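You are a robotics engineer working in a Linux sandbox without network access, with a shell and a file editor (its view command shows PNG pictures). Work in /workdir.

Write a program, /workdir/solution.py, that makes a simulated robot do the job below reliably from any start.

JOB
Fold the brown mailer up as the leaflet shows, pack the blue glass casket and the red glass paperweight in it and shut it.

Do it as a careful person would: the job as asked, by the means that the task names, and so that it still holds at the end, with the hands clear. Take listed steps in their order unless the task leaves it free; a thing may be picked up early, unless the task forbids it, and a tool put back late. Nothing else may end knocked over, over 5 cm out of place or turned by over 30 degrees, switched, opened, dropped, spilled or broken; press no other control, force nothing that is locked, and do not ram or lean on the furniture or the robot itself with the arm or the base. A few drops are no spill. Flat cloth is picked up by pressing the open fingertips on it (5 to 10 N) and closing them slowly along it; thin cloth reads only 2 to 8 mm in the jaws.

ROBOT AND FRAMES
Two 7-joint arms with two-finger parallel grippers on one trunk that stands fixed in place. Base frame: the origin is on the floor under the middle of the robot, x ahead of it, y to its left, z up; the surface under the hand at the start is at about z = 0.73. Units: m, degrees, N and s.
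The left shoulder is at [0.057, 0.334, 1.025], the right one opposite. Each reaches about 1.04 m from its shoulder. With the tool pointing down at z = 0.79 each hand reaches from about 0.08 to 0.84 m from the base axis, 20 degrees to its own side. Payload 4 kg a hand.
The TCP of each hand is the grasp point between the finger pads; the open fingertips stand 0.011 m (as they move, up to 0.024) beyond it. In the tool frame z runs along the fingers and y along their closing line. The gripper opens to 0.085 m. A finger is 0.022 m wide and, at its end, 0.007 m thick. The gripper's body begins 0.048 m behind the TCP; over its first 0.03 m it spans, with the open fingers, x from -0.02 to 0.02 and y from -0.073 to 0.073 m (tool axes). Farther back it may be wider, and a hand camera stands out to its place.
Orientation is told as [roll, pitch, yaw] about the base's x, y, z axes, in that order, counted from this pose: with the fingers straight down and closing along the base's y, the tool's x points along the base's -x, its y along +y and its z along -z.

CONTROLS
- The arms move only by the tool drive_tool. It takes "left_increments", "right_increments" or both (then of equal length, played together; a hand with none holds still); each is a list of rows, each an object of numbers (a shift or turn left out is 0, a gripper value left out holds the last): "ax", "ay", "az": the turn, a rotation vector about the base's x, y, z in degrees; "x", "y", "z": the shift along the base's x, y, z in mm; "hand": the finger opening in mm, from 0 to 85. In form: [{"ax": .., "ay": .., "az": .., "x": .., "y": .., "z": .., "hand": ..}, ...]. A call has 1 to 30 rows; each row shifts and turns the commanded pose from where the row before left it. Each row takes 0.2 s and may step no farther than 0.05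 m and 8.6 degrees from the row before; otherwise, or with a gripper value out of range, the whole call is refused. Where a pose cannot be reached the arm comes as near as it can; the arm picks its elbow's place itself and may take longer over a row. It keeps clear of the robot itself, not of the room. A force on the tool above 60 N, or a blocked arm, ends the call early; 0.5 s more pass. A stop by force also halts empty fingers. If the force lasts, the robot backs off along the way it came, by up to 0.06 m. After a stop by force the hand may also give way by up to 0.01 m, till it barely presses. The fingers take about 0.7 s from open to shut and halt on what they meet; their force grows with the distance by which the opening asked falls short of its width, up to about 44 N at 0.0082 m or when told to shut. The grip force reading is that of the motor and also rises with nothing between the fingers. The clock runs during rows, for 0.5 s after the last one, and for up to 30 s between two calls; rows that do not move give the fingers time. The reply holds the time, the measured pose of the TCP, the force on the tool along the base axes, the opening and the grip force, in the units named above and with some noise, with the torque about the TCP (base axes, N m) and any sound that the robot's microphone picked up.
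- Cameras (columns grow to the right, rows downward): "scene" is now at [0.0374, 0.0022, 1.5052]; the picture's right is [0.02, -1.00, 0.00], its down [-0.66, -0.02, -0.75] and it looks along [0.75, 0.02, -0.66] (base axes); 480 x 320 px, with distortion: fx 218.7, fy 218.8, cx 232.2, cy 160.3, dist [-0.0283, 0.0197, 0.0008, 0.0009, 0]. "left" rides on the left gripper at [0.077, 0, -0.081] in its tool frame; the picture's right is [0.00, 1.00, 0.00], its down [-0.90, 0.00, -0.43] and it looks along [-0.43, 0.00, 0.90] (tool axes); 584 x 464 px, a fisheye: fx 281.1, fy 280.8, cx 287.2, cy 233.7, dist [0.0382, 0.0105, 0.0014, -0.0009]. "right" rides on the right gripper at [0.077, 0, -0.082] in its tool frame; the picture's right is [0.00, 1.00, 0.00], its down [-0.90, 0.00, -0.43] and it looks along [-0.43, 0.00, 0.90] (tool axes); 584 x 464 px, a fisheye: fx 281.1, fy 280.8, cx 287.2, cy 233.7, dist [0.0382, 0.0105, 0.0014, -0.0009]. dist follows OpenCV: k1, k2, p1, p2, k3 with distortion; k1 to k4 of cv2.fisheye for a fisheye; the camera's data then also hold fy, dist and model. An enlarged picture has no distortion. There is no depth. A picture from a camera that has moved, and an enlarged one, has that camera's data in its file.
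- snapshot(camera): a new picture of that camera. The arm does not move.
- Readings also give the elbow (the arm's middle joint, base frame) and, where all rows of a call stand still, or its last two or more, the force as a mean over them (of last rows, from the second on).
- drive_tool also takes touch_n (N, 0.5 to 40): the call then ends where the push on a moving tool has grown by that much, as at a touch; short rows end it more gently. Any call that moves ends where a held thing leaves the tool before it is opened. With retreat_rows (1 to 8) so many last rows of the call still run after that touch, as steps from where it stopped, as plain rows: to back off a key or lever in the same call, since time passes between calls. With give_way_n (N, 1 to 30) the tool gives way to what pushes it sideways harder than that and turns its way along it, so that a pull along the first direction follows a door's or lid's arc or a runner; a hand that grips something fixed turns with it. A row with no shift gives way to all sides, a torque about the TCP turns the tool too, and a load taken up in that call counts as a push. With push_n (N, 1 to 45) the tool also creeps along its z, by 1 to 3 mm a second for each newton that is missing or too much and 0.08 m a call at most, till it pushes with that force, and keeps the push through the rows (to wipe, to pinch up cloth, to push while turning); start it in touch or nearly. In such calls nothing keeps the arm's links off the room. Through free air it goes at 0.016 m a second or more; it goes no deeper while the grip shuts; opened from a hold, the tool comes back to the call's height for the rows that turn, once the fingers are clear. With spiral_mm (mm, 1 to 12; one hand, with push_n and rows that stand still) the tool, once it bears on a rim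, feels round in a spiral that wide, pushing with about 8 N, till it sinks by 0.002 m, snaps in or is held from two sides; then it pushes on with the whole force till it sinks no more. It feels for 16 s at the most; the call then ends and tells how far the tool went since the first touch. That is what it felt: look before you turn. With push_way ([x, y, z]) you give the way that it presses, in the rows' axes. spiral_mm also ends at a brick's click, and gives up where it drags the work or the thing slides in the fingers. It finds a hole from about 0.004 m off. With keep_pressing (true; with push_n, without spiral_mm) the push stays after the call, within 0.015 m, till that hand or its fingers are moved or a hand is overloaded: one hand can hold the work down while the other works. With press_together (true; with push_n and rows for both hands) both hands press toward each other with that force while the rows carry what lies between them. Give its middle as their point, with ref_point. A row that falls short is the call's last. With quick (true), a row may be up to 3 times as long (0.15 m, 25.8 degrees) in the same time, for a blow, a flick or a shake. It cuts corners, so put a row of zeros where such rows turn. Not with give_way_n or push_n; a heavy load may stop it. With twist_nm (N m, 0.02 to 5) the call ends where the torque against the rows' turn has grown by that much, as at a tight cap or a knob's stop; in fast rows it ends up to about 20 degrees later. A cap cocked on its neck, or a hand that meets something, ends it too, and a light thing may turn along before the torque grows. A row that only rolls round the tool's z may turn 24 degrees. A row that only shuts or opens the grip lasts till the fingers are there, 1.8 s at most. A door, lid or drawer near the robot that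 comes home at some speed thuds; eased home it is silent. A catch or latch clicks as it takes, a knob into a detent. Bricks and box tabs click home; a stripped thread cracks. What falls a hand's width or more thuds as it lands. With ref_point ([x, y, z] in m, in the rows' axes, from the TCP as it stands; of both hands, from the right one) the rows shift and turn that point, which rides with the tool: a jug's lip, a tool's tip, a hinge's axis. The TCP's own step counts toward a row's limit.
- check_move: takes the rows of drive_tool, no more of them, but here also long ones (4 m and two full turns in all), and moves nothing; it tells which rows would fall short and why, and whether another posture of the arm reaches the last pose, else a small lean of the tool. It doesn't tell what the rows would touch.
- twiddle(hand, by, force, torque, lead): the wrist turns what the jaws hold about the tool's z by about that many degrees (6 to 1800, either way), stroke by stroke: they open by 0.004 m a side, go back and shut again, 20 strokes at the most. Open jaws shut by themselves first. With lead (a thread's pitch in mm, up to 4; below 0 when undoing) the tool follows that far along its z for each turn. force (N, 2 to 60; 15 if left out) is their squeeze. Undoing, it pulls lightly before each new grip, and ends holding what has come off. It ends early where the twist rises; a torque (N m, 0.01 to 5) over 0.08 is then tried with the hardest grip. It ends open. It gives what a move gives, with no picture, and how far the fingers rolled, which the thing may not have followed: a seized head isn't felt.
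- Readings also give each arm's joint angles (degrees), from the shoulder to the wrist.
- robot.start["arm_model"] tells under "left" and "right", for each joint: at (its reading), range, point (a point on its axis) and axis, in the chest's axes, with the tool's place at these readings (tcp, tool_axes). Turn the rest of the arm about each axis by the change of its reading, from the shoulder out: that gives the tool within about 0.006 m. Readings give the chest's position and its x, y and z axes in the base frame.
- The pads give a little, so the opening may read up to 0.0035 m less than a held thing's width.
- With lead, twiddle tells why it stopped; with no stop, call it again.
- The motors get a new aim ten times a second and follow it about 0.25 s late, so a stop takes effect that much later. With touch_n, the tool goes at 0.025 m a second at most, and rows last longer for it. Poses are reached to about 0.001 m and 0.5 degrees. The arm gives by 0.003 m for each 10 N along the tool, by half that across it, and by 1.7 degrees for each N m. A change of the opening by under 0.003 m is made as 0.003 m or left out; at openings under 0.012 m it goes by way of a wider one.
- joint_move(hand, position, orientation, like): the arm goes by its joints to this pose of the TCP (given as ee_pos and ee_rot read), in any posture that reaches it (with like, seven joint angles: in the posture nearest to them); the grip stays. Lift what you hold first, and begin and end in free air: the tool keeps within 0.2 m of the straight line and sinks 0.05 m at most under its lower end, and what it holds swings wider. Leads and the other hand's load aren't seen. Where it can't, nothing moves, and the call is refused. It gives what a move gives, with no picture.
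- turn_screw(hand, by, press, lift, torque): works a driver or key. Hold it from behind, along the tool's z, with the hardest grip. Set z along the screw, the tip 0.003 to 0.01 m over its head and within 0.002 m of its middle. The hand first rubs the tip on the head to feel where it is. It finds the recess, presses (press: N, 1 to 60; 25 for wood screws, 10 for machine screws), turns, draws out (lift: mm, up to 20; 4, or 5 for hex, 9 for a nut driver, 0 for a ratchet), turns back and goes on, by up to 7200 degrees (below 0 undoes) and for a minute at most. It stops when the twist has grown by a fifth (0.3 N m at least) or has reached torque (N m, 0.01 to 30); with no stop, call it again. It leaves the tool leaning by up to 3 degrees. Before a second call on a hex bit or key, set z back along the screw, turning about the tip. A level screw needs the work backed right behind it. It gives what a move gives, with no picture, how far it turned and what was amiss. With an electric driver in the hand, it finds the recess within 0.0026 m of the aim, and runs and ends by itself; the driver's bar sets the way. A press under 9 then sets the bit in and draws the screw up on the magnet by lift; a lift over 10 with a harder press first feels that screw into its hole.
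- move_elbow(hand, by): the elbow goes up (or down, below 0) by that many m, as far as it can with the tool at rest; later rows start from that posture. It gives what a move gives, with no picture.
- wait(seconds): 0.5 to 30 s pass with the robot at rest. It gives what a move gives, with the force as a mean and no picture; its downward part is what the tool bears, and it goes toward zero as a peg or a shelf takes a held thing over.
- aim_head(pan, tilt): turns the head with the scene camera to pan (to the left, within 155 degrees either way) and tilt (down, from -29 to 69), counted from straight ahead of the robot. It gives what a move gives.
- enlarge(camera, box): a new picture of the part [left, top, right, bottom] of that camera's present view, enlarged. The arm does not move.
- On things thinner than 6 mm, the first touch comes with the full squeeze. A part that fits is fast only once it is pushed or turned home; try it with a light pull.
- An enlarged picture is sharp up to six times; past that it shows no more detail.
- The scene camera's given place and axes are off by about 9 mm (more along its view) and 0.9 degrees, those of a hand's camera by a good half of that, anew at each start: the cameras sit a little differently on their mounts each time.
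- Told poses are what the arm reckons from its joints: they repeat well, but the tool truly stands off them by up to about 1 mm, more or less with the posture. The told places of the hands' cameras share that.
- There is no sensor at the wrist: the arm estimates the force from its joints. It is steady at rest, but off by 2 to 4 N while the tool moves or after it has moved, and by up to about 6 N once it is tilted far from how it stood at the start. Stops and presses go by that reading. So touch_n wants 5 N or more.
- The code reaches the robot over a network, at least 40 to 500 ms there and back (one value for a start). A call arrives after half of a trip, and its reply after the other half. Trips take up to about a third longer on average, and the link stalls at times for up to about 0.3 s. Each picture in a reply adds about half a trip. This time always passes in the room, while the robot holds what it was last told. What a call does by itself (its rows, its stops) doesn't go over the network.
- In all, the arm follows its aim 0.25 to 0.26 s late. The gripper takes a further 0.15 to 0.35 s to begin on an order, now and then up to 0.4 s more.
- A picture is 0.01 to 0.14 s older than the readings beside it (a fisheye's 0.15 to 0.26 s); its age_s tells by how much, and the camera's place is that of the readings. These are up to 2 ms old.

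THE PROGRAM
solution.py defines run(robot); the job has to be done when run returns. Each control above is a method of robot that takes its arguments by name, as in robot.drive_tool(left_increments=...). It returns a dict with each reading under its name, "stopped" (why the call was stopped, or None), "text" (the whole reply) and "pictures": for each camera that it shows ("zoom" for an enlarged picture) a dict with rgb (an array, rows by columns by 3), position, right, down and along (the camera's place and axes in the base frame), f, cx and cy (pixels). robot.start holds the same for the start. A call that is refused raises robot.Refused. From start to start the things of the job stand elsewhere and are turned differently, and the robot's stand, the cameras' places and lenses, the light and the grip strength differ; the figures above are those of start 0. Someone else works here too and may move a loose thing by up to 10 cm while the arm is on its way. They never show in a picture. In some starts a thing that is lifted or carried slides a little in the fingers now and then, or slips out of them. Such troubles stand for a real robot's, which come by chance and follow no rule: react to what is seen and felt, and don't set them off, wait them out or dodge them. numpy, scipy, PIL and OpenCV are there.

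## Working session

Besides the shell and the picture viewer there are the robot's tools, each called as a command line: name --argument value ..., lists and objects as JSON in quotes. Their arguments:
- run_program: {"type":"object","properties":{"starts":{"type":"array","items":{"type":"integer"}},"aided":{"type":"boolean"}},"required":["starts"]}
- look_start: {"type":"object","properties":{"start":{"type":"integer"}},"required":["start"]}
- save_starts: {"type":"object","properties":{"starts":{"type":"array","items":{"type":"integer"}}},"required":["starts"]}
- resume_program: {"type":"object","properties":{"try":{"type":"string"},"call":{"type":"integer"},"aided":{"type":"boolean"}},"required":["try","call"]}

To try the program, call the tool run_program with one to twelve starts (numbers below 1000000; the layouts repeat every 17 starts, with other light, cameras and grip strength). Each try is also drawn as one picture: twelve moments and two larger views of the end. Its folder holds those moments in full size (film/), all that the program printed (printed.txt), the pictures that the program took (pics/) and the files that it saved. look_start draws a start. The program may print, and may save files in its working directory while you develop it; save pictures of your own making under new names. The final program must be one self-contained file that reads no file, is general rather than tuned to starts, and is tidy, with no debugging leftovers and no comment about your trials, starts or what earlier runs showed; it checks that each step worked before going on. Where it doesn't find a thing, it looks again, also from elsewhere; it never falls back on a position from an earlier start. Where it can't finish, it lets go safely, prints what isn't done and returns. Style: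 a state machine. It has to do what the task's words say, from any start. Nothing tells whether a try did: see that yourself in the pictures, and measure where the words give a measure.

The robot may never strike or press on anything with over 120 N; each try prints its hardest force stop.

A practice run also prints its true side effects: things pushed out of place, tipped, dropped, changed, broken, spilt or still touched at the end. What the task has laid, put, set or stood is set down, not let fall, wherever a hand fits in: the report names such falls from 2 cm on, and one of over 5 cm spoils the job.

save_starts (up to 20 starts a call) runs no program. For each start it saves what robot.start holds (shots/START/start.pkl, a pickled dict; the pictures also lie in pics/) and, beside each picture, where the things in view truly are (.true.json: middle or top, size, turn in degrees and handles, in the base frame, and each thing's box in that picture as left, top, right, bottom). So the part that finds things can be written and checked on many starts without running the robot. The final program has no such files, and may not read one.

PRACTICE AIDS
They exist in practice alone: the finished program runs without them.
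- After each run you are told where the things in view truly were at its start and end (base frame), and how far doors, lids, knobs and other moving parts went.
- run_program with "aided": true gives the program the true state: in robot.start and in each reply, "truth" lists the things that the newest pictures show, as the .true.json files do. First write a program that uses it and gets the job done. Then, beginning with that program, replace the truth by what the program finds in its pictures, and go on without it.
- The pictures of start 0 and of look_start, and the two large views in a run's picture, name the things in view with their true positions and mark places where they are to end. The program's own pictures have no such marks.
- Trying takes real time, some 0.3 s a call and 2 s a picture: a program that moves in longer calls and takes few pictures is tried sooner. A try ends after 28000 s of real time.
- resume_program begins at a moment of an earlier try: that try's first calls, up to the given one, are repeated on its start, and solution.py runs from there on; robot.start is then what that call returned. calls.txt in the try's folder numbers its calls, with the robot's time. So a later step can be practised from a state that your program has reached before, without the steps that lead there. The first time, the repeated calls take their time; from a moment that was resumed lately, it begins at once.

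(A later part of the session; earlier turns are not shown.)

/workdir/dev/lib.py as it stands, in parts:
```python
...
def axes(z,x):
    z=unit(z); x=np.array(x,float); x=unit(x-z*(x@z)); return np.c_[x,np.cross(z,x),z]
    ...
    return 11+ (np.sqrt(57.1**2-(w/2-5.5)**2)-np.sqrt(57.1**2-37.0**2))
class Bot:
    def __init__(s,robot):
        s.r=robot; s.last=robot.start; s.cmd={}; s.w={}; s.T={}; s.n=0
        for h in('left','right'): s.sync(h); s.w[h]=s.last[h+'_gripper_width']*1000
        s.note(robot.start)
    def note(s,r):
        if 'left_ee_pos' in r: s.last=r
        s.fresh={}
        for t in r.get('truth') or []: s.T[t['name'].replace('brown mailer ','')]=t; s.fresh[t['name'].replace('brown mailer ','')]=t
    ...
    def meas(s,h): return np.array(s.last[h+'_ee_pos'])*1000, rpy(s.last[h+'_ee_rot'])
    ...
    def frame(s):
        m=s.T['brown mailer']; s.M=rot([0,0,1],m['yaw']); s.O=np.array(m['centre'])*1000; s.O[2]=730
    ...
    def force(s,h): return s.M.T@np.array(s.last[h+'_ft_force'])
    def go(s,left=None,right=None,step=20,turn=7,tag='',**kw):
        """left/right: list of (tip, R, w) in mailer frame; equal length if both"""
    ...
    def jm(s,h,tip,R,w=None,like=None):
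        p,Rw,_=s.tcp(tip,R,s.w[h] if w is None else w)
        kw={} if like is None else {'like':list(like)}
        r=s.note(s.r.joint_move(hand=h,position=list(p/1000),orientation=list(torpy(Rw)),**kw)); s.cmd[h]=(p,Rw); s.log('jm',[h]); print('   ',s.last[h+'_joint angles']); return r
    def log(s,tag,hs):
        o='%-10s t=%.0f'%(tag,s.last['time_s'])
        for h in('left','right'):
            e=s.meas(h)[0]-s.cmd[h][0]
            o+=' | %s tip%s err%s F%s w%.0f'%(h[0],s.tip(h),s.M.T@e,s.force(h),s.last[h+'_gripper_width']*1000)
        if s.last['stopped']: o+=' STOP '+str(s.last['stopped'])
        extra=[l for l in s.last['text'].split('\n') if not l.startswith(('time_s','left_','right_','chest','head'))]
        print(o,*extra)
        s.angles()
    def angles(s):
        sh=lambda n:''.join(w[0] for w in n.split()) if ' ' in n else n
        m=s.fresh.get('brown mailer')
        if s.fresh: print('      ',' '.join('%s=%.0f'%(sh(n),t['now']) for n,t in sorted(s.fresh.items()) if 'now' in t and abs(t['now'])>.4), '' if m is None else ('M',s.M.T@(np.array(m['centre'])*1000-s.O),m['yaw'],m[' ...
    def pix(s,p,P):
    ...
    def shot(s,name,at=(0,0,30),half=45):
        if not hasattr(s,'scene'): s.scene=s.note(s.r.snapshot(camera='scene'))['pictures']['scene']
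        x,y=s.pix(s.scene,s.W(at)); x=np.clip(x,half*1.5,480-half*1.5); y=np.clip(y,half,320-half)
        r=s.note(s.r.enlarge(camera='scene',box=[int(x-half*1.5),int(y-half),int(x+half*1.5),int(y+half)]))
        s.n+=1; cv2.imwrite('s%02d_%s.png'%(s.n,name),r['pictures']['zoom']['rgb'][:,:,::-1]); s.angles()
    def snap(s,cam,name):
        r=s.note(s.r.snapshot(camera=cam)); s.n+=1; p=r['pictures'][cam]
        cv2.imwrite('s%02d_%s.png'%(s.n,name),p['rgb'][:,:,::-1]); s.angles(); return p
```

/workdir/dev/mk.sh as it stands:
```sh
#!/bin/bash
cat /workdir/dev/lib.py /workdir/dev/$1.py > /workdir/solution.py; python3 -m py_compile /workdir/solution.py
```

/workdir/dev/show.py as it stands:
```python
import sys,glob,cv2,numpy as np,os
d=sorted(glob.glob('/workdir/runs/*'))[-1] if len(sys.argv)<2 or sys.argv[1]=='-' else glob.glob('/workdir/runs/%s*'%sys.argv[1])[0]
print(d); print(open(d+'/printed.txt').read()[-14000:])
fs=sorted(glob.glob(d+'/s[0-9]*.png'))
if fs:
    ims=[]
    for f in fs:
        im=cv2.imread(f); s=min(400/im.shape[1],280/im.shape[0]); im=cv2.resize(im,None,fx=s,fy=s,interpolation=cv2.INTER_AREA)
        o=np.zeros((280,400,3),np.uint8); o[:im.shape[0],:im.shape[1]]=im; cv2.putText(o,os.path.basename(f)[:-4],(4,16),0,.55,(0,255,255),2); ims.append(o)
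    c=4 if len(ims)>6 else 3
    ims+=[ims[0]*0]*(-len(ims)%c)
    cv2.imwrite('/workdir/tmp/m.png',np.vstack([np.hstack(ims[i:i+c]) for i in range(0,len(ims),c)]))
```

```bash
cd /workdir; python3 dev/show.py
```

```text
/workdir/runs/004_start5
           t=3 | l tip[-164.5   99.5  228.7] err[-0.1 -0.   0. ] F[-0.8  0.9  0. ] w85 | r tip[ 39.9  19.9 119.8] err[-0.1 -0.1 -0.2] F[-0.8 -2.1  0.3] w0 right joints allow a turn about the tool's z of: [360.0, -80.0]
        ('M', array([0., 0., 1.]), -93.0, 0)
time_s: 2.7
left_ee_pos: [0.573, 0.3721, 0.9697]
left_ee_rot: [-0.1, -0.1, 0.0]
left_ft_force: [0.9, 0.8, 0.0]
left_torque: [-0.11, 0.13, 0.02]
left_gripper_width: 0.0851
left_gripper_force: 0.0
left_joint angles: [19.8, 35.3, 43.1, 79.5, -24.3, 74.5, -155.5]
left_elbow: [0.2951, 0.253, 1.366]
right_ee_pos: [0.4821, 0.1582, 0.8698]
right_ee_rot: [34.8, 0.2, -2.9]
right_ft_force: [-2.1, 0.9, 0.3]
right_torque: [-0.11, -0.23, -0.3]
right_gripper_width: 0.0
right_gripper_force: 14.7
right_joint angles: [14.0, 50.1, -40.6, 88.4, 8.2, 25.6, 134.0]
right_elbow: [0.3719, -0.259, 1.2979]
right joints allow a turn about the tool's z of: [360.0, -80.0]
chest position: [0.0001, 0.0001, 1.0247]
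chest axes: [[1.0, 0.0001, 0.0], [-0.0001, 1.0, 0.0], [0.0, 0.0, 1.0]]
head pan, tilt: [0.2, 56.9] dict_keys([]) 16
           t=5 | l tip[-164.4   99.6  228.7] err[0. 0. 0.] F[-1.   0.7 -0.3] w85 | r tip[40.  19.3 11.7] err[ 0.1 -0.6 -0.3] F[-0.9 -1.8  0.2] w0 right joints allow a turn about the tool's z of: [360.0, -90.0]
        ('M', array([0., 0., 1.]), -93.0, 0)
touch      t=7 | l tip[-164.4   99.6  228.7] err[0. 0. 0.] F[-0.6  0.6  0.1] w85 | r tip[40.  20.4  5.1] err[0. 0. 0.] F[-1.  -0.8  2.5] w0 STOP stopped in row 7 (right hand): the force on the tool changed by as much as was asked; the commanded pose now lies on the row's line, as far along as the tool got right joints allow a turn about the tool's z of: [360.0, -90.0] stopped in row 7 (right hand): the force on the tool changed by as much as was asked; the commanded pose now lies on the row's line, as far along as the tool got
        ('M', array([-1.1,  0.9,  1. ]), -93.0, 0)
           t=10 | l tip[ -29.8 -144.9  149.4] err[ 0.2  0.  -0.6] F[-2.9  1.5  1.5] w0 | r tip[40.  19.6  4.8] err[ 0.  -0.8 -0.3] F[-1.6 -0.6  2.7] w0 left joints allow a turn about the tool's z of: [280.0, -80.0]
        ('M', array([-1. , -0.1,  1. ]), -93.0, 0)
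           t=13 | l tip[ -30.  -144.6    9.2] err[ 0.   0.4 -0.8] F[-1.3  0.6  2.1] w0 | r tip[40.1 19.5  4.8] err[ 0.1 -0.9 -0.3] F[-1.9 -0.6  2.3] w0 left joints allow a turn about the tool's z of: [360.0, -150.0]
        ('M', array([0., 0., 1.]), -93.0, 0)
touchL     t=15 | l tip[ -29.5 -144.4   -0.4] err[0. 0. 0.] F[-1.   0.5  2.5] w0 | r tip[40.2 19.4  5. ] err[ 0.3 -1.  -0.1] F[-1.8 -0.6  1.3] w0 STOP stopped in row 7 (left hand): the force on the tool changed by as much as was asked; the commanded pose now lies on the row's line, as far along as the tool got left joints allow a turn about the tool's z of: [360.0, -150.0] stopped in row 7 (left hand): the force on the tool changed by as much as was asked; the commanded pose now lies on the row's line, as far along as the tool got
        ('M', array([0., 0., 1.]), -93.0, 0)
        ('M', array([0., 0., 1.]), -93.0, 0)
           t=17 | l tip[ -29.8 -145.     1.2] err[ 0.2 -0.1  0.1] F[-1.7  1.   1.4] w0 | r tip[40.2 19.4  5.1] err[ 0.3 -1.   0. ] F[-1.5 -1.2  0.4] w0 left joints allow a turn about the tool's z of: [360.0, -150.0]
        ('M', array([0., 0., 1.]), -93.0, 0)
edge       t=20 | l tip[ -29.6 -126.2    2.2] err[0. 0. 0.] F[-0.8  0.5  4.3] w0 | r tip[40.4 19.5  5.2] err[ 0.4 -0.9  0.1] F[-1.  -1.1  0.4] w0 STOP stopped in row 10 (left hand): the force on the tool changed by as much as was asked; the commanded pose now lies on the row's line, as far along as the tool got left joints allow a turn about the tool's z of: [360.0, -150.0] stopped in row 10 (left hand): the force on the tool changed by as much as was asked; the commanded pose now lies on the row's line, as far along as the tool got
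        ('M', array([-0.1,  2. ,  2. ]), -93.0, 0)
lift5      t=21 | l tip[ -30.2 -126.8    5.2] err[-0.2 -0.7 -1.2] F[-1.5  0.1 -0.6] w0 | r tip[40.3 19.7  5.2] err[ 0.3 -0.7  0.1] F[-1.1 -0.9  0.2] w0 left joints allow a turn about the tool's z of: [360.0, -150.0]
        ('M', array([-0.1,  2. ,  2. ]), -93.0, 0)
lift10     t=22 | l tip[ -30.2 -125.6   10.7] err[-0.2 -0.3 -1. ] F[-0.6 -0.1 -0.6] w0 | r tip[40.3 19.6  5.2] err[ 0.3 -0.8  0.1] F[-1.1 -0.9  0.1] w0 left joints allow a turn about the tool's z of: [360.0, -150.0]
        ('M', array([-0.1,  2. ,  2. ]), -93.0, 0)
lift20     t=23 | l tip[ -30.7 -122.7   21.2] err[-0.7 -0.4 -0.8] F[-1.  -0.8  0.7] w0 | r tip[40.3 19.6  5.2] err[ 0.3 -0.8  0.1] F[-1.  -0.9  0.1] w0 left joints allow a turn about the tool's z of: [360.0, -150.0]
        ('M', array([-0.1,  2. ,  2. ]), -93.0, 0)
lift30     t=25 | l tip[ -30.2 -117.7   30.6] err[-0.2 -0.5 -1.1] F[-1.8  0.8 -0.1] w0 | r tip[40.3 19.6  5.2] err[ 0.3 -0.8  0.1] F[-1.1 -1.   0.1] w0 left joints allow a turn about the tool's z of: [350.0, -150.0]
        ('M', array([-0.1,  2. ,  2. ]), -93.0, 0)
lift45     t=27 | l tip[ -30.8 -106.6   42.7] err[-0.8 -0.1 -1.7] F[-0.7 -1.6 -0.2] w0 | r tip[40.3 19.6  5.2] err[ 0.3 -0.8  0.1] F[-1.  -1.   0.2] w0 left joints allow a turn about the tool's z of: [350.0, -150.0]
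        ('M', array([-0.1,  2. ,  2. ]), -93.0, 0)
        ('M', array([-0.1,  2. ,  2. ]), -93.0, 0)
off        t=29 | l tip[ -30.4 -151.2   38.5] err[-0.4 -1.1 -1.5] F[-1.2  1.4  1.1] w0 | r tip[40.3 19.6  5.2] err[ 0.3 -0.8  0.1] F[-1.  -0.9  0.2] w0 left joints allow a turn about the tool's z of: [360.0, -150.0]
        ('M', array([-0.1,  2. ,  2. ]), -93.0, 0)
        ('M', array([-0.1,  2. ,  2. ]), -93.0, 0)
```

View /workdir/tmp/m.png

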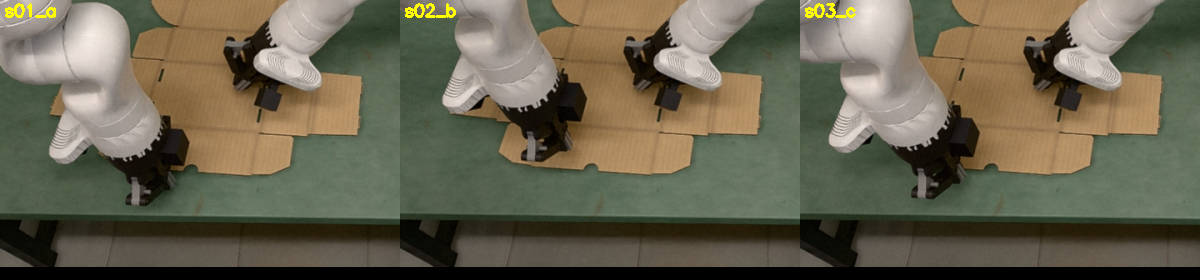

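```bash
cd /workdir; python3 - <<'E'
s=open('dev/lib.py').read()
s=s.replace("class Bot:","LOG=open('log.txt','w')\ndef say(*a): print(*a,file=LOG,flush=True)\nclass Bot:")
s=s.replace("print('   ',","say('   ',").replace("print(o,*extra)","say(o,*extra,end='')").replace("if s.fresh: print(","if s.fresh: say(")
s=s.replace("' STOP '+str(s.last['stopped'])","' STOP '+str(s.last['stopped'])[8:70]")
s=s.replace("('time_s','left_','right_','chest','head')","('time_s','left_','right_','chest','head','left joints','right joints','stopped in')")
s=s.replace("for h in('left','right'):\n            e=","for h in('left','right'):\n            if h not in hs:\n                o+=' | %s F%s'%(h[0],s.force(h)); continue\n            e=")
s=s.replace("('M',s.M.T@(np.array(m['centre'])*1000-s.O),m['yaw'],m['tilt']))","'M%s %.0f %s'%(s.M.T@(np.array(m['centre'])*1000-s.O),m['yaw'],m['tilt']))")
open('dev/lib.py','w').write(s)
s=open('dev/show.py').read()
s=s.replace("print(open(d+'/printed.txt').read()[-14000:])","print(open(d+'/log.txt').read()[-14000:])")
open('dev/show.py','w').write(s)
E
cat > dev/e2.py <<'E'
def run(robot):
    b=Bot(robot); b.frame(); b.M=np.eye(3); b.O=np.array([0,0,0.])
    # right camera looks along +y, level
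    c,s=np.cos(np.radians(25.5)),np.sin(np.radians(25.5))
    RR=axes([0,c,s],[0,-s,c]); RR=axes([0,c,-s],[0,-s,-c])
    RR=axes([0,c,s],[0,-s,c])
    b.jm('right',[500,-100,960],RR)
    k=0
    for w,x in ((0,[1,0,0]),(0,[0,1,0]),(85,[-1,0,0]),(60,[-1,0,0])):
        b.go(left=[([500,250,930],axes([0,0,-1],x),w)]*3,step=40)
        p=b.snap('right','w%d'%w)
        for nm,box in(('all',[170,120,400,350]),('tip',[240,150,340,250])):
            r=robot.enlarge(camera='right',box=box); pickle.dump((r['pictures']['zoom'],b.meas('left')),open('g%d%s.pkl'%(k,nm),'wb'))
        k+=1
E
dev/mk.sh e2
```

```text
(no output)
```

run_program --starts '[5]' --aided true

```text
start 5: the program crashed; ended at 0 s after 1 calls; force stops 0; side effects: none; picture: runs/005_start5/film.png
truly, at the start (base frame, m): brown mailer middle [0.465, 0.213, 0.731], turned -93.0 degrees; blue glass casket middle [0.581, -0.246, 0.752], turned -134.0 degrees; brown mailer inside top [0.469, 0.213, 0.733], turned -93.0 degrees; red glass paperweight middle [0.513, -0.166, 0.75], turned 124.0 degrees; brown mailer left back ear middle [0.561, 0.318, 0.731], turned to 0.0 degrees (shut 90.0, open 0.0); brown mailer left wall top middle [0.475, 0.373, 0.731], turned to 0.0 degrees (shut 90.0, open 0.0); brown mailer left lid wing middle [0.65, 0.304, 0.731], turned to 0.0 degrees (shut 90.0, open 0.0); brown mailer left inner wall middle [0.477, 0.409, 0.731], turned to 0.0 degrees (shut 90.0, open 0.0); brown mailer left outer wall middle [0.473, 0.335, 0.731], turned to -0.0 degrees (shut 90.0, open 0.0); brown mailer back wall middle [0.556, 0.208, 0.731], turned to -0.0 degrees (shut 90.0, open 0.0); brown mailer lid middle [0.645, 0.202, 0.731], turned to -0.0 degrees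 (shut 90.0, open 0.0); brown mailer left front ear middle [0.383, 0.328, 0.731], turned to -0.0 degrees (shut 90.0, open 0.0); brown mailer tuck flap middle [0.729, 0.197, 0.731], turned to -0.0 degrees (shut 90.0, open 0.0); brown mailer right inner wall middle [0.454, 0.017, 0.731], turned to 0.0 degrees (shut 90.0, open 0.0); order board middle [0.552, -0.212, 0.735], turned -140.0 degrees; brown mailer front wall middle [0.375, 0.218, 0.731], turned to 0.0 degrees (shut 90.0, open 0.0)
truly, at the end (base frame, m): brown mailer middle [0.465, 0.213, 0.731], turned -93.0 degrees; blue glass casket middle [0.581, -0.246, 0.752], turned -134.0 degrees; brown mailer inside top [0.469, 0.213, 0.733], turned -93.0 degrees; red glass paperweight middle [0.513, -0.166, 0.75], turned 124.0 degrees; brown mailer left back ear middle [0.561, 0.318, 0.731], turned to 0.0 degrees (shut 90.0, open 0.0); brown mailer left wall top middle [0.475, 0.373, 0.731], turned to 0.0 degrees (shut 90.0, open 0.0); brown mailer left inner wall middle [0.477, 0.409, 0.731], turned to 0.0 degrees (shut 90.0, open 0.0); brown mailer left lid wing middle [0.65, 0.304, 0.731], turned to 0.0 degrees (shut 90.0, open 0.0); brown mailer left outer wall middle [0.473, 0.335, 0.731], turned to -0.0 degrees (shut 90.0, open 0.0); brown mailer back wall middle [0.556, 0.208, 0.731], turned to -0.0 degrees (shut 90.0, open 0.0); brown mailer lid middle [0.645, 0.202, 0.731], turned to -0.0 degrees (shut 90.0, open 0.0); brown mailer left front ear middle [0.383, 0.328, 0.731], turned to -0.0 degrees (shut 90.0, open 0.0); brown mailer tuck flap middle [0.729, 0.197, 0.731], turned to -0.0 degrees (shut 90.0, open 0.0); brown mailer right inner wall middle [0.454, 0.017, 0.731], turned to 0.0 degrees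 (shut 90.0, open 0.0); order board middle [0.552, -0.212, 0.735], turned -140.0 degrees; brown mailer front wall middle [0.375, 0.218, 0.731], turned to 0.0 degrees (shut 90.0, open 0.0)
truly, parts that move: brown mailer left back ear turns from 90 (shut) to 0 (open) degrees: 0 at the start, 0 to 0 on the way, 0 at the end; brown mailer left wall top turns from 90 (shut) to 0 (open) degrees: 0 at the start, 0 to 0 on the way, 0 at the end; brown mailer left lid wing turns from 90 (shut) to 0 (open) degrees: 0 at the start, 0 to 0 on the way, 0 at the end; brown mailer left inner wall turns from 90 (shut) to 0 (open) degrees: 0 at the start, 0 to 0 on the way, 0 at the end; brown mailer left outer wall turns from 90 (shut) to 0 (open) degrees: -0 at the start, -0 to -0 on the way, -0 at the end; brown mailer back wall turns from 90 (shut) to 0 (open) degrees: -0 at the start, -0 to -0 on the way, -0 at the end; brown mailer lid turns from 90 (shut) to 0 (open) degrees: -0 at the start, -0 to -0 on the way, -0 at the end; brown mailer left front ear turns from 90 (shut) to 0 (open) degrees: -0 at the start, -0 to -0 on the way, -0 at the end
Traceback (most recent call last):
  File "solution.py", line 92, in run
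    b.jm('right',[500,-100,960],RR)
    ~~~~^^^^^^^^^^^^^^^^^^^^^^^^^^^
  File "solution.py", line 60, in jm
    r=s.note(s.r.joint_move(hand=h,position=list(p/1000),orientation=list(torpy(Rw)),**kw)); s.cmd[h]=(p,Rw); s.log('jm',[h]); say('   ',s.last[h+'_joint angles']); return r
             ~~~~~~~~~~~~~~^^^^^^^^^^^^^^^^^^^^^^^^^^^^^^^^^^^^^^^^^^^^^^^^^^^^^^^^^^^^^^^
Refused: it found no way there; nothing moved
```

```bash
cd /workdir; python3 dev/show.py; python3 - <<'E'
import pickle,cv2,numpy as np,glob
d=sorted(glob.glob('runs/*'))[-1]
ims=[]
for k in range(4):
    p,(t,R)=pickle.load(open(d+'/g%dall.pkl'%k,'rb'))
    print(p['position'],p['along'])
    S=2
    X,Z=np.meshgrid(np.arange(-110*S,110*S)/S,np.arange(260*S,-40*S,-1)/S)
    P=(t+np.stack([X,0*X,Z],-1))/1000
    dd=P-p['position']; x=p['f']*(dd@p['right'])/(dd@p['along'])+p['cx']; y=p['f']*(dd@p['down'])/(dd@p['along'])+p['cy']
    im=cv2.remap(p['rgb'][:,:,::-1].copy(),x.astype('f4'),y.astype('f4'),1)
    im=(255*(im/255.)**.55).astype('u1')
    for a in range(-100,110,20): cv2.line(im,((a+110)*S,0),((a+110)*S,999),(0,200,200),1); cv2.putText(im,str(a),((a+110)*S,10),0,.35,(0,0,255))
    for a in range(-20,260,20): cv2.line(im,(0,(260-a)*S),(999,(260-a)*S),(0,200,200),1); cv2.putText(im,str(a),(0,(260-a)*S),0,.35,(0,0,255))
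    ims.append(im)
cv2.imwrite('tmp/g.png',np.hstack(ims))
E
```

```text
/workdir/runs/005_start5
Traceback (most recent call last):
  File "<stdin>", line 5, in <module>
FileNotFoundError: [Errno 2] No such file or directory: 'runs/005_start5/g0all.pkl'
```

View /workdir/tmp/g.png

```text
The path /workdir/tmp/g.png does not exist. Please provide a valid path.
```

```bash
cd /workdir; cat > dev/e2.py <<'E'
def run(robot):
    b=Bot(robot); b.frame(); b.M=np.eye(3); b.O=np.array([0,0,0.])
    RR=axes([0,.82,-.57],[0,-.57,-.82])
    b.go(right=[([500,-100,960],RR,85)],step=40)
    k=0
    for w,x in ((0,[0,-1,0]),(0,[-1,0,0]),(85,[0,-1,0]),(60,[0,-1,0])):
        b.go(left=[([500,230,880],axes([0,0,-1],x),w)]*3,step=40)
        for nm,box in(('all',[180,130,400,400]),('tip',[250,150,330,230])):
            r=robot.enlarge(camera='right',box=box); pickle.dump((r['pictures']['zoom'],b.meas('left')),open('g%d%s.pkl'%(k,nm),'wb'))
        k+=1
E
dev/mk.sh e2
cat > tmp/g.py <<'E'
import pickle,cv2,numpy as np,glob
d=sorted(glob.glob('runs/*'))[-1]
for nm,S,(x0,x1,z0,z1,g) in (('all',2,(-110,110,-40,260,20)),('tip',6,(-30,30,-30,30,10))):
  ims=[]
  for k in range(4):
    p,(t,R)=pickle.load(open(d+'/g%d%s.pkl'%(k,nm),'rb'))
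    print(p['position'],p['along'])
    X,Z=np.meshgrid(np.arange(x0*S,x1*S)/S,np.arange(z1*S,z0*S,-1)/S)
    P=(t+np.stack([X,0*X,Z],-1))/1000
    dd=P-p['position']; x=p['f']*(dd@p['right'])/(dd@p['along'])+p['cx']; y=p['f']*(dd@p['down'])/(dd@p['along'])+p['cy']
    im=cv2.remap(p['rgb'][:,:,::-1].copy(),x.astype('f4'),y.astype('f4'),1)
    im=(255*(im/255.)**.55).astype('u1')
    for a in range(-100,x1,g): cv2.line(im,((a-x0)*S,0),((a-x0)*S,999),(0,200,200),1); cv2.putText(im,str(a),((a-x0)*S,10),0,.35,(0,0,255))
    for a in range(-20,z1,g): cv2.line(im,(0,(z1-a)*S),(999,(z1-a)*S),(0,200,200),1); cv2.putText(im,str(a),(0,(z1-a)*S),0,.35,(0,0,255))
    ims.append(im)
  cv2.imwrite('tmp/g%s.png'%nm,np.hstack(ims))
a=cv2.imread('tmp/gall.png'); b=cv2.imread('tmp/gtip.png'); o=np.zeros((960,1760,3),'u1'); o[:600]=a; o[600:,:1440]=b; cv2.imwrite('tmp/g.png',o)
E
```

```text
(no output)
```

run_program --starts '[5]'

```text
start 5: the program crashed; ended at 0 s after 0 calls; force stops 0; side effects: none; picture: runs/006_start5/film.png
truly, at the start (base frame, m): brown mailer middle [0.465, 0.213, 0.731], turned -93.0 degrees; blue glass casket middle [0.581, -0.246, 0.752], turned -134.0 degrees; brown mailer inside top [0.469, 0.213, 0.733], turned -93.0 degrees; red glass paperweight middle [0.513, -0.166, 0.75], turned 124.0 degrees; brown mailer left back ear middle [0.561, 0.318, 0.731], turned to 0.0 degrees (shut 90.0, open 0.0); brown mailer left wall top middle [0.475, 0.373, 0.731], turned to 0.0 degrees (shut 90.0, open 0.0); brown mailer left lid wing middle [0.65, 0.304, 0.731], turned to 0.0 degrees (shut 90.0, open 0.0); brown mailer left inner wall middle [0.477, 0.409, 0.731], turned to 0.0 degrees (shut 90.0, open 0.0); brown mailer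 left outer wall middle [0.473, 0.335, 0.731], turned to -0.0 degrees (shut 90.0, open 0.0); brown mailer back wall middle [0.556, 0.208, 0.731], turned to -0.0 degrees (shut 90.0, open 0.0); brown mailer lid middle [0.645, 0.202, 0.731], turned to -0.0 degrees (shut 90.0, open 0.0); brown mailer left front ear middle [0.383, 0.328, 0.731], turned to -0.0 degrees (shut 90.0, open 0.0); brown mailer tuck flap middle [0.729, 0.197, 0.731], turned to -0.0 degrees (shut 90.0, open 0.0); brown mailer right inner wall middle [0.454, 0.017, 0.731], turned to 0.0 degrees (shut 90.0, open 0.0); order board middle [0.552, -0.212, 0.735], turned -140.0 degrees; brown mailer front wall middle [0.375, 0.218, 0.731], turned to 0.0 degrees (shut 90.0, open 0.0)
truly, at the end (base frame, m): brown mailer middle [0.465, 0.213, 0.731], turned -93.0 degrees; blue glass casket middle [0.581, -0.246, 0.752], turned -134.0 degrees; brown mailer inside top [0.469, 0.213, 0.733], turned -93.0 degrees; red glass paperweight middle [0.513, -0.166, 0.75], turned 124.0 degrees; brown mailer left back ear middle [0.561, 0.318, 0.731], turned to 0.0 degrees (shut 90.0, open 0.0); brown mailer left wall top middle [0.475, 0.373, 0.731], turned to 0.0 degrees (shut 90.0, open 0.0); brown mailer left lid wing middle [0.65, 0.304, 0.731], turned to 0.0 degrees (shut 90.0, open 0.0); brown mailer left inner wall middle [0.477, 0.409, 0.731], turned to 0.0 degrees (shut 90.0, open 0.0); brown mailer left outer wall middle [0.473, 0.335, 0.731], turned to -0.0 degrees (shut 90.0, open 0.0); brown mailer back wall middle [0.556, 0.208, 0.731], turned to -0.0 degrees (shut 90.0, open 0.0); brown mailer lid middle [0.645, 0.202, 0.731], turned to -0.0 degrees (shut 90.0, open 0.0); brown mailer left front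 ear middle [0.383, 0.328, 0.731], turned to -0.0 degrees (shut 90.0, open 0.0); brown mailer tuck flap middle [0.729, 0.197, 0.731], turned to -0.0 degrees (shut 90.0, open 0.0); brown mailer right inner wall middle [0.454, 0.017, 0.731], turned to 0.0 degrees (shut 90.0, open 0.0); order board middle [0.552, -0.212, 0.735], turned -140.0 degrees; brown mailer front wall middle [0.375, 0.218, 0.731], turned to 0.0 degrees (shut 90.0, open 0.0)
truly, parts that move: brown mailer left back ear turns from 90 (shut) to 0 (open) degrees: 0 at the start, 0 to 0 on the way, 0 at the end; brown mailer left wall top turns from 90 (shut) to 0 (open) degrees: 0 at the start, 0 to 0 on the way, 0 at the end; brown mailer left lid wing turns from 90 (shut) to 0 (open) degrees: 0 at the start, 0 to 0 on the way, 0 at the end; brown mailer left inner wall turns from 90 (shut) to 0 (open) degrees: 0 at the start, 0 to 0 on the way, 0 at the end; brown mailer left outer wall turns from 90 (shut) to 0 (open) degrees: -0 at the start, -0 to -0 on the way, -0 at the end; brown mailer back wall turns from 90 (shut) to 0 (open) degrees: -0 at the start, -0 to -0 on the way, -0 at the end; brown mailer lid turns from 90 (shut) to 0 (open) degrees: -0 at the start, -0 to -0 on the way, -0 at the end; brown mailer left front ear turns from 90 (shut) to 0 (open) degrees: -0 at the start, -0 to -0 on the way, -0 at the end
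Traceback (most recent call last):
  File "solution.py", line 87, in run
    b=Bot(robot); b.frame(); b.M=np.eye(3); b.O=np.array([0,0,0.])
                  ~~~~~~~^^
  File "solution.py", line 29, in frame
    m=s.T['brown mailer']; s.M=rot([0,0,1],m['yaw']); s.O=np.array(m['centre'])*1000; s.O[2]=730
      ~~~^^^^^^^^^^^^^^^^
KeyError: 'brown mailer'
```

run_program --starts '[5]' --aided true

```text
start 5: the program crashed; ended at 5 s after 1 calls; force stops 0; side effects: none; picture: runs/007_start5/film.png
truly, at the start (base frame, m): brown mailer middle [0.465, 0.213, 0.731], turned -93.0 degrees; blue glass casket middle [0.581, -0.246, 0.752], turned -134.0 degrees; brown mailer inside top [0.469, 0.213, 0.733], turned -93.0 degrees; red glass paperweight middle [0.513, -0.166, 0.75], turned 124.0 degrees; brown mailer left back ear middle [0.561, 0.318, 0.731], turned to 0.0 degrees (shut 90.0, open 0.0); brown mailer left wall top middle [0.475, 0.373, 0.731], turned to 0.0 degrees (shut 90.0, open 0.0); brown mailer left lid wing middle [0.65, 0.304, 0.731], turned to 0.0 degrees (shut 90.0, open 0.0); brown mailer left inner wall middle [0.477, 0.409, 0.731], turned to 0.0 degrees (shut 90.0, open 0.0); brown mailer left outer wall middle [0.473, 0.335, 0.731], turned to -0.0 degrees (shut 90.0, open 0.0); brown mailer back wall middle [0.556, 0.208, 0.731], turned to -0.0 degrees (shut 90.0, open 0.0); brown mailer lid middle [0.645, 0.202, 0.731], turned to -0.0 degrees (shut 90.0, open 0.0); brown mailer left front ear middle [0.383, 0.328, 0.731], turned to -0.0 degrees (shut 90.0, open 0.0); brown mailer tuck flap middle [0.729, 0.197, 0.731], turned to -0.0 degrees (shut 90.0, open 0.0); brown mailer right inner wall middle [0.454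, 0.017, 0.731], turned to 0.0 degrees (shut 90.0, open 0.0); order board middle [0.552, -0.212, 0.735], turned -140.0 degrees; brown mailer front wall middle [0.375, 0.218, 0.731], turned to 0.0 degrees (shut 90.0, open 0.0)
truly, at the end (base frame, m): brown mailer middle [0.465, 0.213, 0.731], turned -93.0 degrees; blue glass casket middle [0.581, -0.246, 0.752], turned -134.0 degrees; brown mailer inside top [0.469, 0.213, 0.733], turned -93.0 degrees; red glass paperweight middle [0.513, -0.166, 0.75], turned 124.0 degrees; brown mailer left back ear middle [0.561, 0.318, 0.731], turned to 0.0 degrees (shut 90.0, open 0.0); brown mailer left wall top middle [0.475, 0.373, 0.731], turned to 0.0 degrees (shut 90.0, open 0.0); brown mailer left inner wall middle [0.477, 0.409, 0.731], turned to 0.0 degrees (shut 90.0, open 0.0); brown mailer left lid wing middle [0.65, 0.304, 0.731], turned to 0.0 degrees (shut 90.0, open 0.0); brown mailer left outer wall middle [0.473, 0.335, 0.731], turned to -0.0 degrees (shut 90.0, open 0.0); order board middle [0.552, -0.212, 0.735], turned -140.0 degrees; brown mailer right inner wall middle [0.454, 0.017, 0.731], turned to 0.0 degrees (shut 90.0, open 0.0); brown mailer back wall middle [0.556, 0.208, 0.731], turned to -0.0 degrees (shut 90.0, open 0.0); brown mailer right wall top middle [0.456, 0.054, 0.731], turned to 0.0 degrees (shut 90.0, open 0.0); brown mailer lid middle [0.645, 0.202, 0.731], turned to -0.0 degrees (shut 90.0, open 0.0); brown mailer left front ear middle [0.383, 0.328, 0.731], turned to -0.0 degrees (shut 90.0, open 0.0); brown mailer right outer wall middle [0.458, 0.091, 0.731], turned to -0.0 degrees (shut 90.0, open 0.0)
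truly, parts that move: brown mailer left back ear turns from 90 (shut) to 0 (open) degrees: 0 at the start, 0 to 0 on the way, 0 at the end; brown mailer left wall top turns from 90 (shut) to 0 (open) degrees: 0 at the start, 0 to 0 on the way, 0 at the end; brown mailer left lid wing turns from 90 (shut) to 0 (open) degrees: 0 at the start, 0 to 0 on the way, 0 at the end; brown mailer left inner wall turns from 90 (shut) to 0 (open) degrees: 0 at the start, 0 to 0 on the way, 0 at the end; brown mailer left outer wall turns from 90 (shut) to 0 (open) degrees: -0 at the start, -0 to -0 on the way, -0 at the end; brown mailer back wall turns from 90 (shut) to 0 (open) degrees: -0 at the start, -0 to -0 on the way, -0 at the end; brown mailer lid turns from 90 (shut) to 0 (open) degrees: -0 at the start, -0 to -0 on the way, -0 at the end; brown mailer left front ear turns from 90 (shut) to 0 (open) degrees: -0 at the start, -0 to -0 on the way, -0 at the end
Traceback (most recent call last):
  File "solution.py", line 89, in run
    b.go(right=[([500,-100,960],RR,85)],step=40)
    ~~~~^^^^^^^^^^^^^^^^^^^^^^^^^^^^^^^^^^^^^^^^
  File "solution.py", line 56, in go
    s.log(tag,list(rows)); return r
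    ~~~~~^^^^^^^^^^^^^^^^
  File "solution.py", line 70, in log
    say(o,*extra,end='')
    ~~~^^^^^^^^^^^^^^^^^
TypeError: say() got an unexpected keyword argument 'end'
```

```bash
cd /workdir; python3 tmp/g.py | head -1
```

```text
Traceback (most recent call last):
  File "/workdir/tmp/g.py", line 6, in <module>
    p,(t,R)=pickle.load(open(d+'/g%d%s.pkl'%(k,nm),'rb'))
                        ~~~~^^^^^^^^^^^^^^^^^^^^^^^^^^^^
FileNotFoundError: [Errno 2] No such file or directory: 'runs/007_start5/g0all.pkl'
```

View /workdir/tmp/g.png

```text
The path /workdir/tmp/g.png does not exist. Please provide a valid path.
```

```bash
cd /workdir; sed -i 's/def say(\*a): print(\*a,file=LOG,flush=True)/def say(*a,**k): print(*a,file=LOG,flush=True,**k)/' dev/lib.py
cat > dev/mock.py <<'E'
import pickle,json,sys,os,runpy,numpy as np,copy
from scipy.spatial.transform import Rotation as Rot
class Robot:
    class Refused(Exception): pass
    def __init__(s,i):
        s.start=pickle.load(open(f'/workdir/shots/{i}/start.pkl','rb'))
        T={}
        for j,c in ((i,'scene'),(i,'left'),(i,'right')):
            for t in json.load(open(f'/workdir/shots/{j}/pics/000_{c}.true.json'))['things']: T[t['name']]=t
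        s.start['truth']=list(T.values()); s.st=copy.deepcopy(s.start); s.calls=0
    def rep(s): s.calls+=1; return copy.deepcopy(s.st)
    def drive_tool(s,left_increments=None,right_increments=None,**k):
        if left_increments and right_increments: assert len(left_increments)==len(right_increments)
        for h,rows in(('left',left_increments),('right',right_increments)):
            if rows is None: continue
            assert 1<=len(rows)<=30; json.dumps(rows)
            for r in rows:
                d=np.array([r.get(a,0) for a in 'xyz']); w=np.array([r.get('a'+a,0) for a in 'xyz'])
                assert np.linalg.norm(d)<=50 and np.linalg.norm(w)<=8.6 and 0<=r.get('hand',0)<=85
                s.st[h+'_ee_pos']=list(s.st[h+'_ee_pos']+d/1000)
                s.st[h+'_ee_rot']=list((Rot.from_rotvec(w,degrees=True)*Rot.from_euler('xyz',s.st[h+'_ee_rot'],degrees=True)).as_euler('xyz',degrees=True))
                if 'hand' in r: s.st[h+'_gripper_width']=r['hand']/1000
        s.st['time_s']+=.2*len(left_increments or right_increments)+.7
        return s.rep()
    def joint_move(s,hand,position,orientation,like=None):
        s.st[hand+'_ee_pos']=position; s.st[hand+'_ee_rot']=orientation; return s.rep()
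    def enlarge(s,camera,box):
        r=s.rep(); r['pictures']['zoom']=r['pictures'][camera]; return r
    def __getattr__(s,n):
        if n in('snapshot','wait','aim_head','check_move','move_elbow'): return lambda **k:s.rep()
        raise AttributeError(n)
os.makedirs('/tmp/mock',exist_ok=True); os.chdir('/tmp/mock')
r=Robot(5); runpy.run_path('/workdir/solution.py')['run'](r); print('mock ok',r.calls,'calls',round(r.st['time_s']),'s')
E
echo 'python3 /workdir/dev/mock.py 2>&1 | tail -8' >> dev/mk.sh; dev/mk.sh e2
```

```text
mock ok 13 calls 16 s
```

run_program --starts '[5]' --aided true

```text
start 5: the program ran to its end; ended at 19 s after 13 calls; force stops 0; side effects: none; picture: runs/008_start5/film.png
truly, at the start (base frame, m): brown mailer middle [0.465, 0.213, 0.731], turned -93.0 degrees; blue glass casket middle [0.581, -0.246, 0.752], turned -134.0 degrees; brown mailer inside top [0.469, 0.213, 0.733], turned -93.0 degrees; red glass paperweight middle [0.513, -0.166, 0.75], turned 124.0 degrees; brown mailer left back ear middle [0.561, 0.318, 0.731], turned to 0.0 degrees (shut 90.0, open 0.0); brown mailer left wall top middle [0.475, 0.373, 0.731], turned to 0.0 degrees (shut 90.0, open 0.0); brown mailer left lid wing middle [0.65, 0.304, 0.731], turned to 0.0 degrees (shut 90.0, open 0.0); brown mailer left inner wall middle [0.477, 0.409, 0.731], turned to 0.0 degrees (shut 90.0, open 0.0); brown mailer left outer wall middle [0.473, 0.335, 0.731], turned to -0.0 degrees (shut 90.0, open 0.0); brown mailer back wall middle [0.556, 0.208, 0.731], turned to -0.0 degrees (shut 90.0, open 0.0); brown mailer lid middle [0.645, 0.202, 0.731], turned to -0.0 degrees (shut 90.0, open 0.0); brown mailer left front ear middle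 [0.383, 0.328, 0.731], turned to -0.0 degrees (shut 90.0, open 0.0); brown mailer tuck flap middle [0.729, 0.197, 0.731], turned to -0.0 degrees (shut 90.0, open 0.0); brown mailer right inner wall middle [0.454, 0.017, 0.731], turned to 0.0 degrees (shut 90.0, open 0.0); order board middle [0.552, -0.212, 0.735], turned -140.0 degrees; brown mailer front wall middle [0.375, 0.218, 0.731], turned to 0.0 degrees (shut 90.0, open 0.0)
truly, at the end (base frame, m): brown mailer middle [0.465, 0.213, 0.731], turned -93.0 degrees; blue glass casket middle [0.581, -0.246, 0.752], turned -134.0 degrees; brown mailer inside top [0.469, 0.213, 0.733], turned -93.0 degrees; red glass paperweight middle [0.513, -0.166, 0.75], turned 124.0 degrees; brown mailer left back ear middle [0.561, 0.318, 0.731], turned to 0.0 degrees (shut 90.0, open 0.0); brown mailer left outer wall middle [0.473, 0.335, 0.731], turned to -0.0 degrees (shut 90.0, open 0.0); brown mailer back wall middle [0.556, 0.208, 0.731], turned to -0.0 degrees (shut 90.0, open 0.0); brown mailer left wall top middle [0.475, 0.373, 0.731], turned to 0.0 degrees (shut 90.0, open 0.0); brown mailer left lid wing middle [0.65, 0.304, 0.731], turned to 0.0 degrees (shut 90.0, open 0.0); brown mailer left inner wall middle [0.477, 0.409, 0.731], turned to 0.0 degrees (shut 90.0, open 0.0); brown mailer lid middle [0.645, 0.202, 0.731], turned to -0.0 degrees (shut 90.0, open 0.0); brown mailer left front ear middle [0.383, 0.328, 0.731], turned to -0.0 degrees (shut 90.0, open 0.0); brown mailer front wall middle [0.375, 0.218, 0.731], turned to 0.0 degrees (shut 90.0, open 0.0); order board middle [0.552, -0.212, 0.735], turned -140.0 degrees; brown mailer right back ear middle [0.548, 0.098, 0.731], turned to 0.0 degrees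 (shut 90.0, open 0.0); brown mailer right inner wall middle [0.454, 0.017, 0.731], turned to 0.0 degrees (shut 90.0, open 0.0)
truly, parts that move: brown mailer left back ear turns from 90 (shut) to 0 (open) degrees: 0 at the start, 0 to 0 on the way, 0 at the end; brown mailer left wall top turns from 90 (shut) to 0 (open) degrees: 0 at the start, 0 to 0 on the way, 0 at the end; brown mailer left lid wing turns from 90 (shut) to 0 (open) degrees: 0 at the start, 0 to 0 on the way, 0 at the end; brown mailer left inner wall turns from 90 (shut) to 0 (open) degrees: 0 at the start, 0 to 0 on the way, 0 at the end; brown mailer left outer wall turns from 90 (shut) to 0 (open) degrees: -0 at the start, -0 to -0 on the way, -0 at the end; brown mailer back wall turns from 90 (shut) to 0 (open) degrees: -0 at the start, -0 to -0 on the way, -0 at the end; brown mailer lid turns from 90 (shut) to 0 (open) degrees: -0 at the start, -0 to -0 on the way, -0 at the end; brown mailer left front ear turns from 90 (shut) to 0 (open) degrees: -0 at the start, -0 to -0 on the way, -0 at the end
```

```bash
cd /workdir; python3 tmp/g.py | head -1
```

```text
[ 0.4686 -0.2198  0.9718] [ 0.167   0.9479 -0.2711]
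```

View /workdir/tmp/g.png

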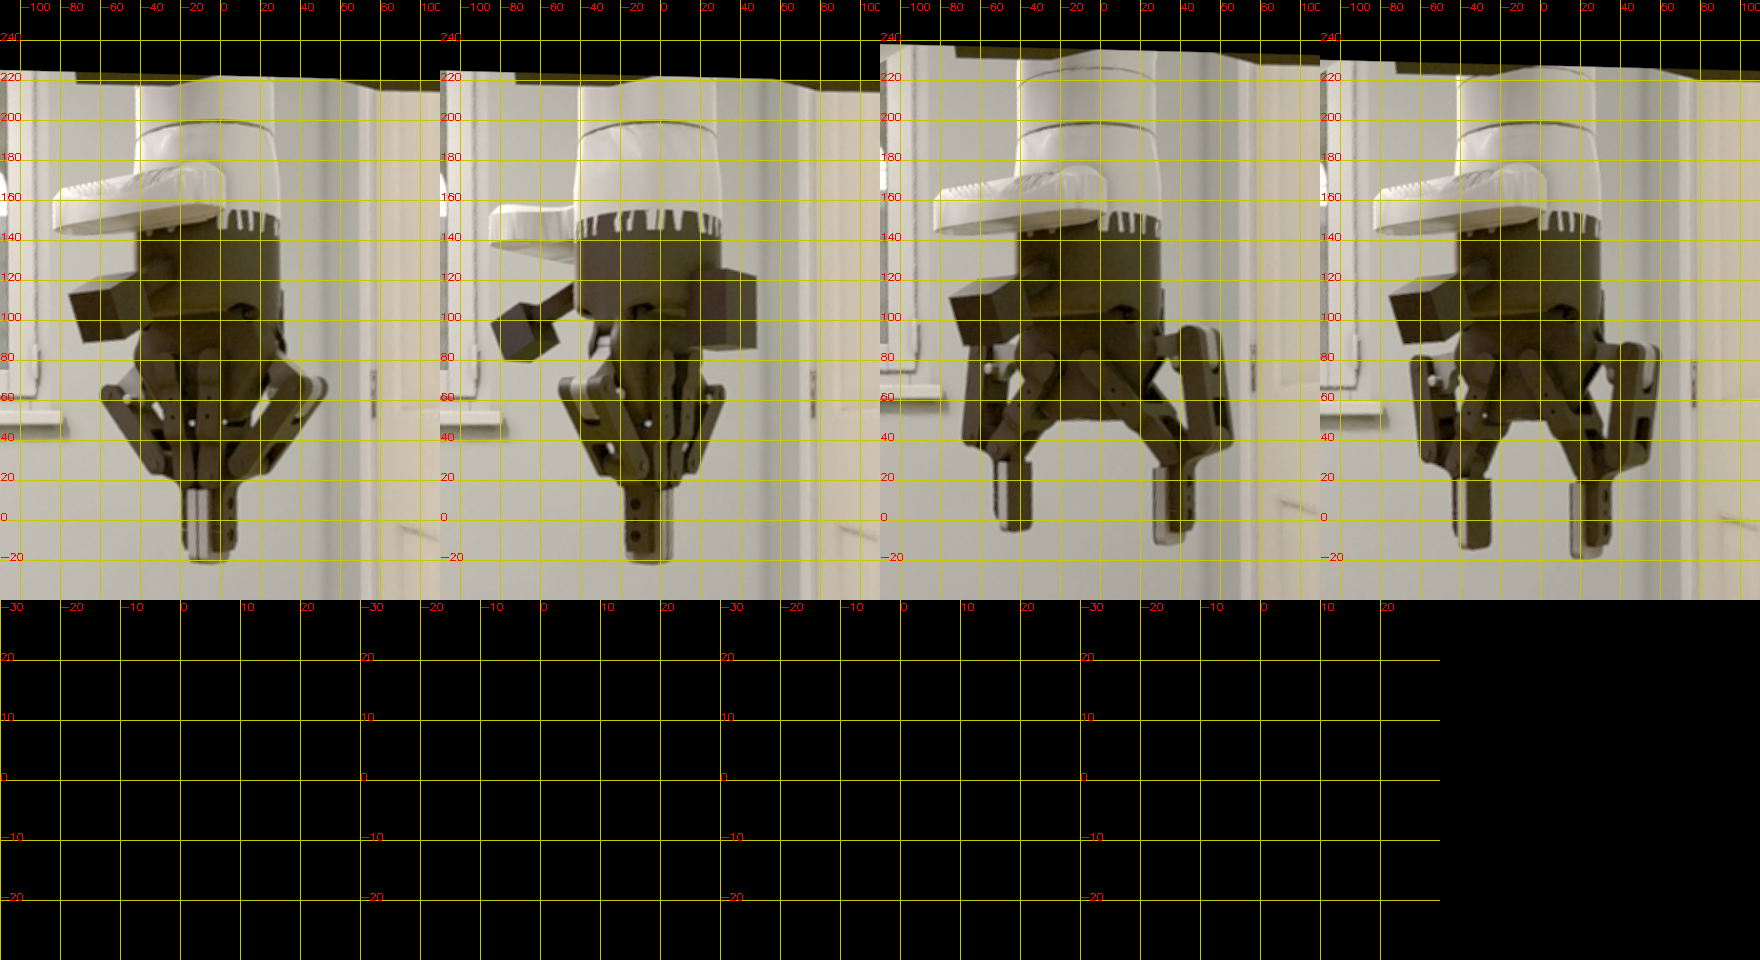

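```bash
cd /workdir; cat runs/008*/log.txt; cat runs/008*/calls.txt | head -4; python3 - <<'E'
import pickle,numpy as np,cv2
np.set_printoptions(precision=2,suppress=True)
ims=[]
for k in range(4):
    p,(t,R)=pickle.load(open('runs/008_start5/g%dall.pkl'%k,'rb')); print(t,R[:,0],R[:,2])
E
```

```text
           t=5 | l F[1.3 1.4 1.7] | r tip[ 493.6 -102.7  967.6] err[-7.4 -1.9  8.5] F[-3.   0.5  0. ] w85 right hand out of reach, approached as far as the arm can: row 14 (row 14: joint 7 at its end (1 is at the shoulder); short by 0.006 m and 7.0 degrees)        M[465. 213. 731.] -93 0
           t=7 | l tip[530.1 290.6 907.3] err[29.9 60.6 27.3] F[-0.2  1.3  1.8] w0 | r F[-2.4 -0.2  1.1] left hand out of reach, approached as far as the arm can: row 8 (row 8: joint 6, 7 at its end (1 is at the shoulder); short by 0.007 m and 4.0 degrees)        M[465. 213. 731.] -93 0
           t=12 | l tip[530.2 290.4 907.5] err[30.2 60.4 27.5] F[0.4 1.2 0.7] w0 | r F[-1.7  0.3  1. ]        M[465. 213. 731.] -93 0
           t=16 | l tip[530.2 290.8 907.7] err[30.2 60.8 27.7] F[0.4 1.3 2.6] w85 | r F[-1.8  0.4  0.9]        M[465. 213. 731.] -93 0
           t=18 | l tip[530.  291.  907.7] err[30.  61.  27.6] F[ 0.1  1.5 -0.1] w60 | r F[-1.7  0.3  0.9]        M[465. 213. 731.] -93 0
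1 4.6 s drive_tool
2 7.3 s drive_tool
3 7.5 s enlarge
4 7.9 s enlarge
[529.9 290.6 931.6] [-0.62 -0.78 -0.  ] [ 0.01 -0.   -1.  ]
[530.2 290.4 931.8] [-0.78  0.62  0.  ] [-0. -0. -1.]
[530.2 290.8 918.7] [-0.62 -0.78 -0.  ] [ 0.  0. -1.]
[530.  291.  926.7] [-0.62 -0.78 -0.  ] [ 0.  0. -1.]
```

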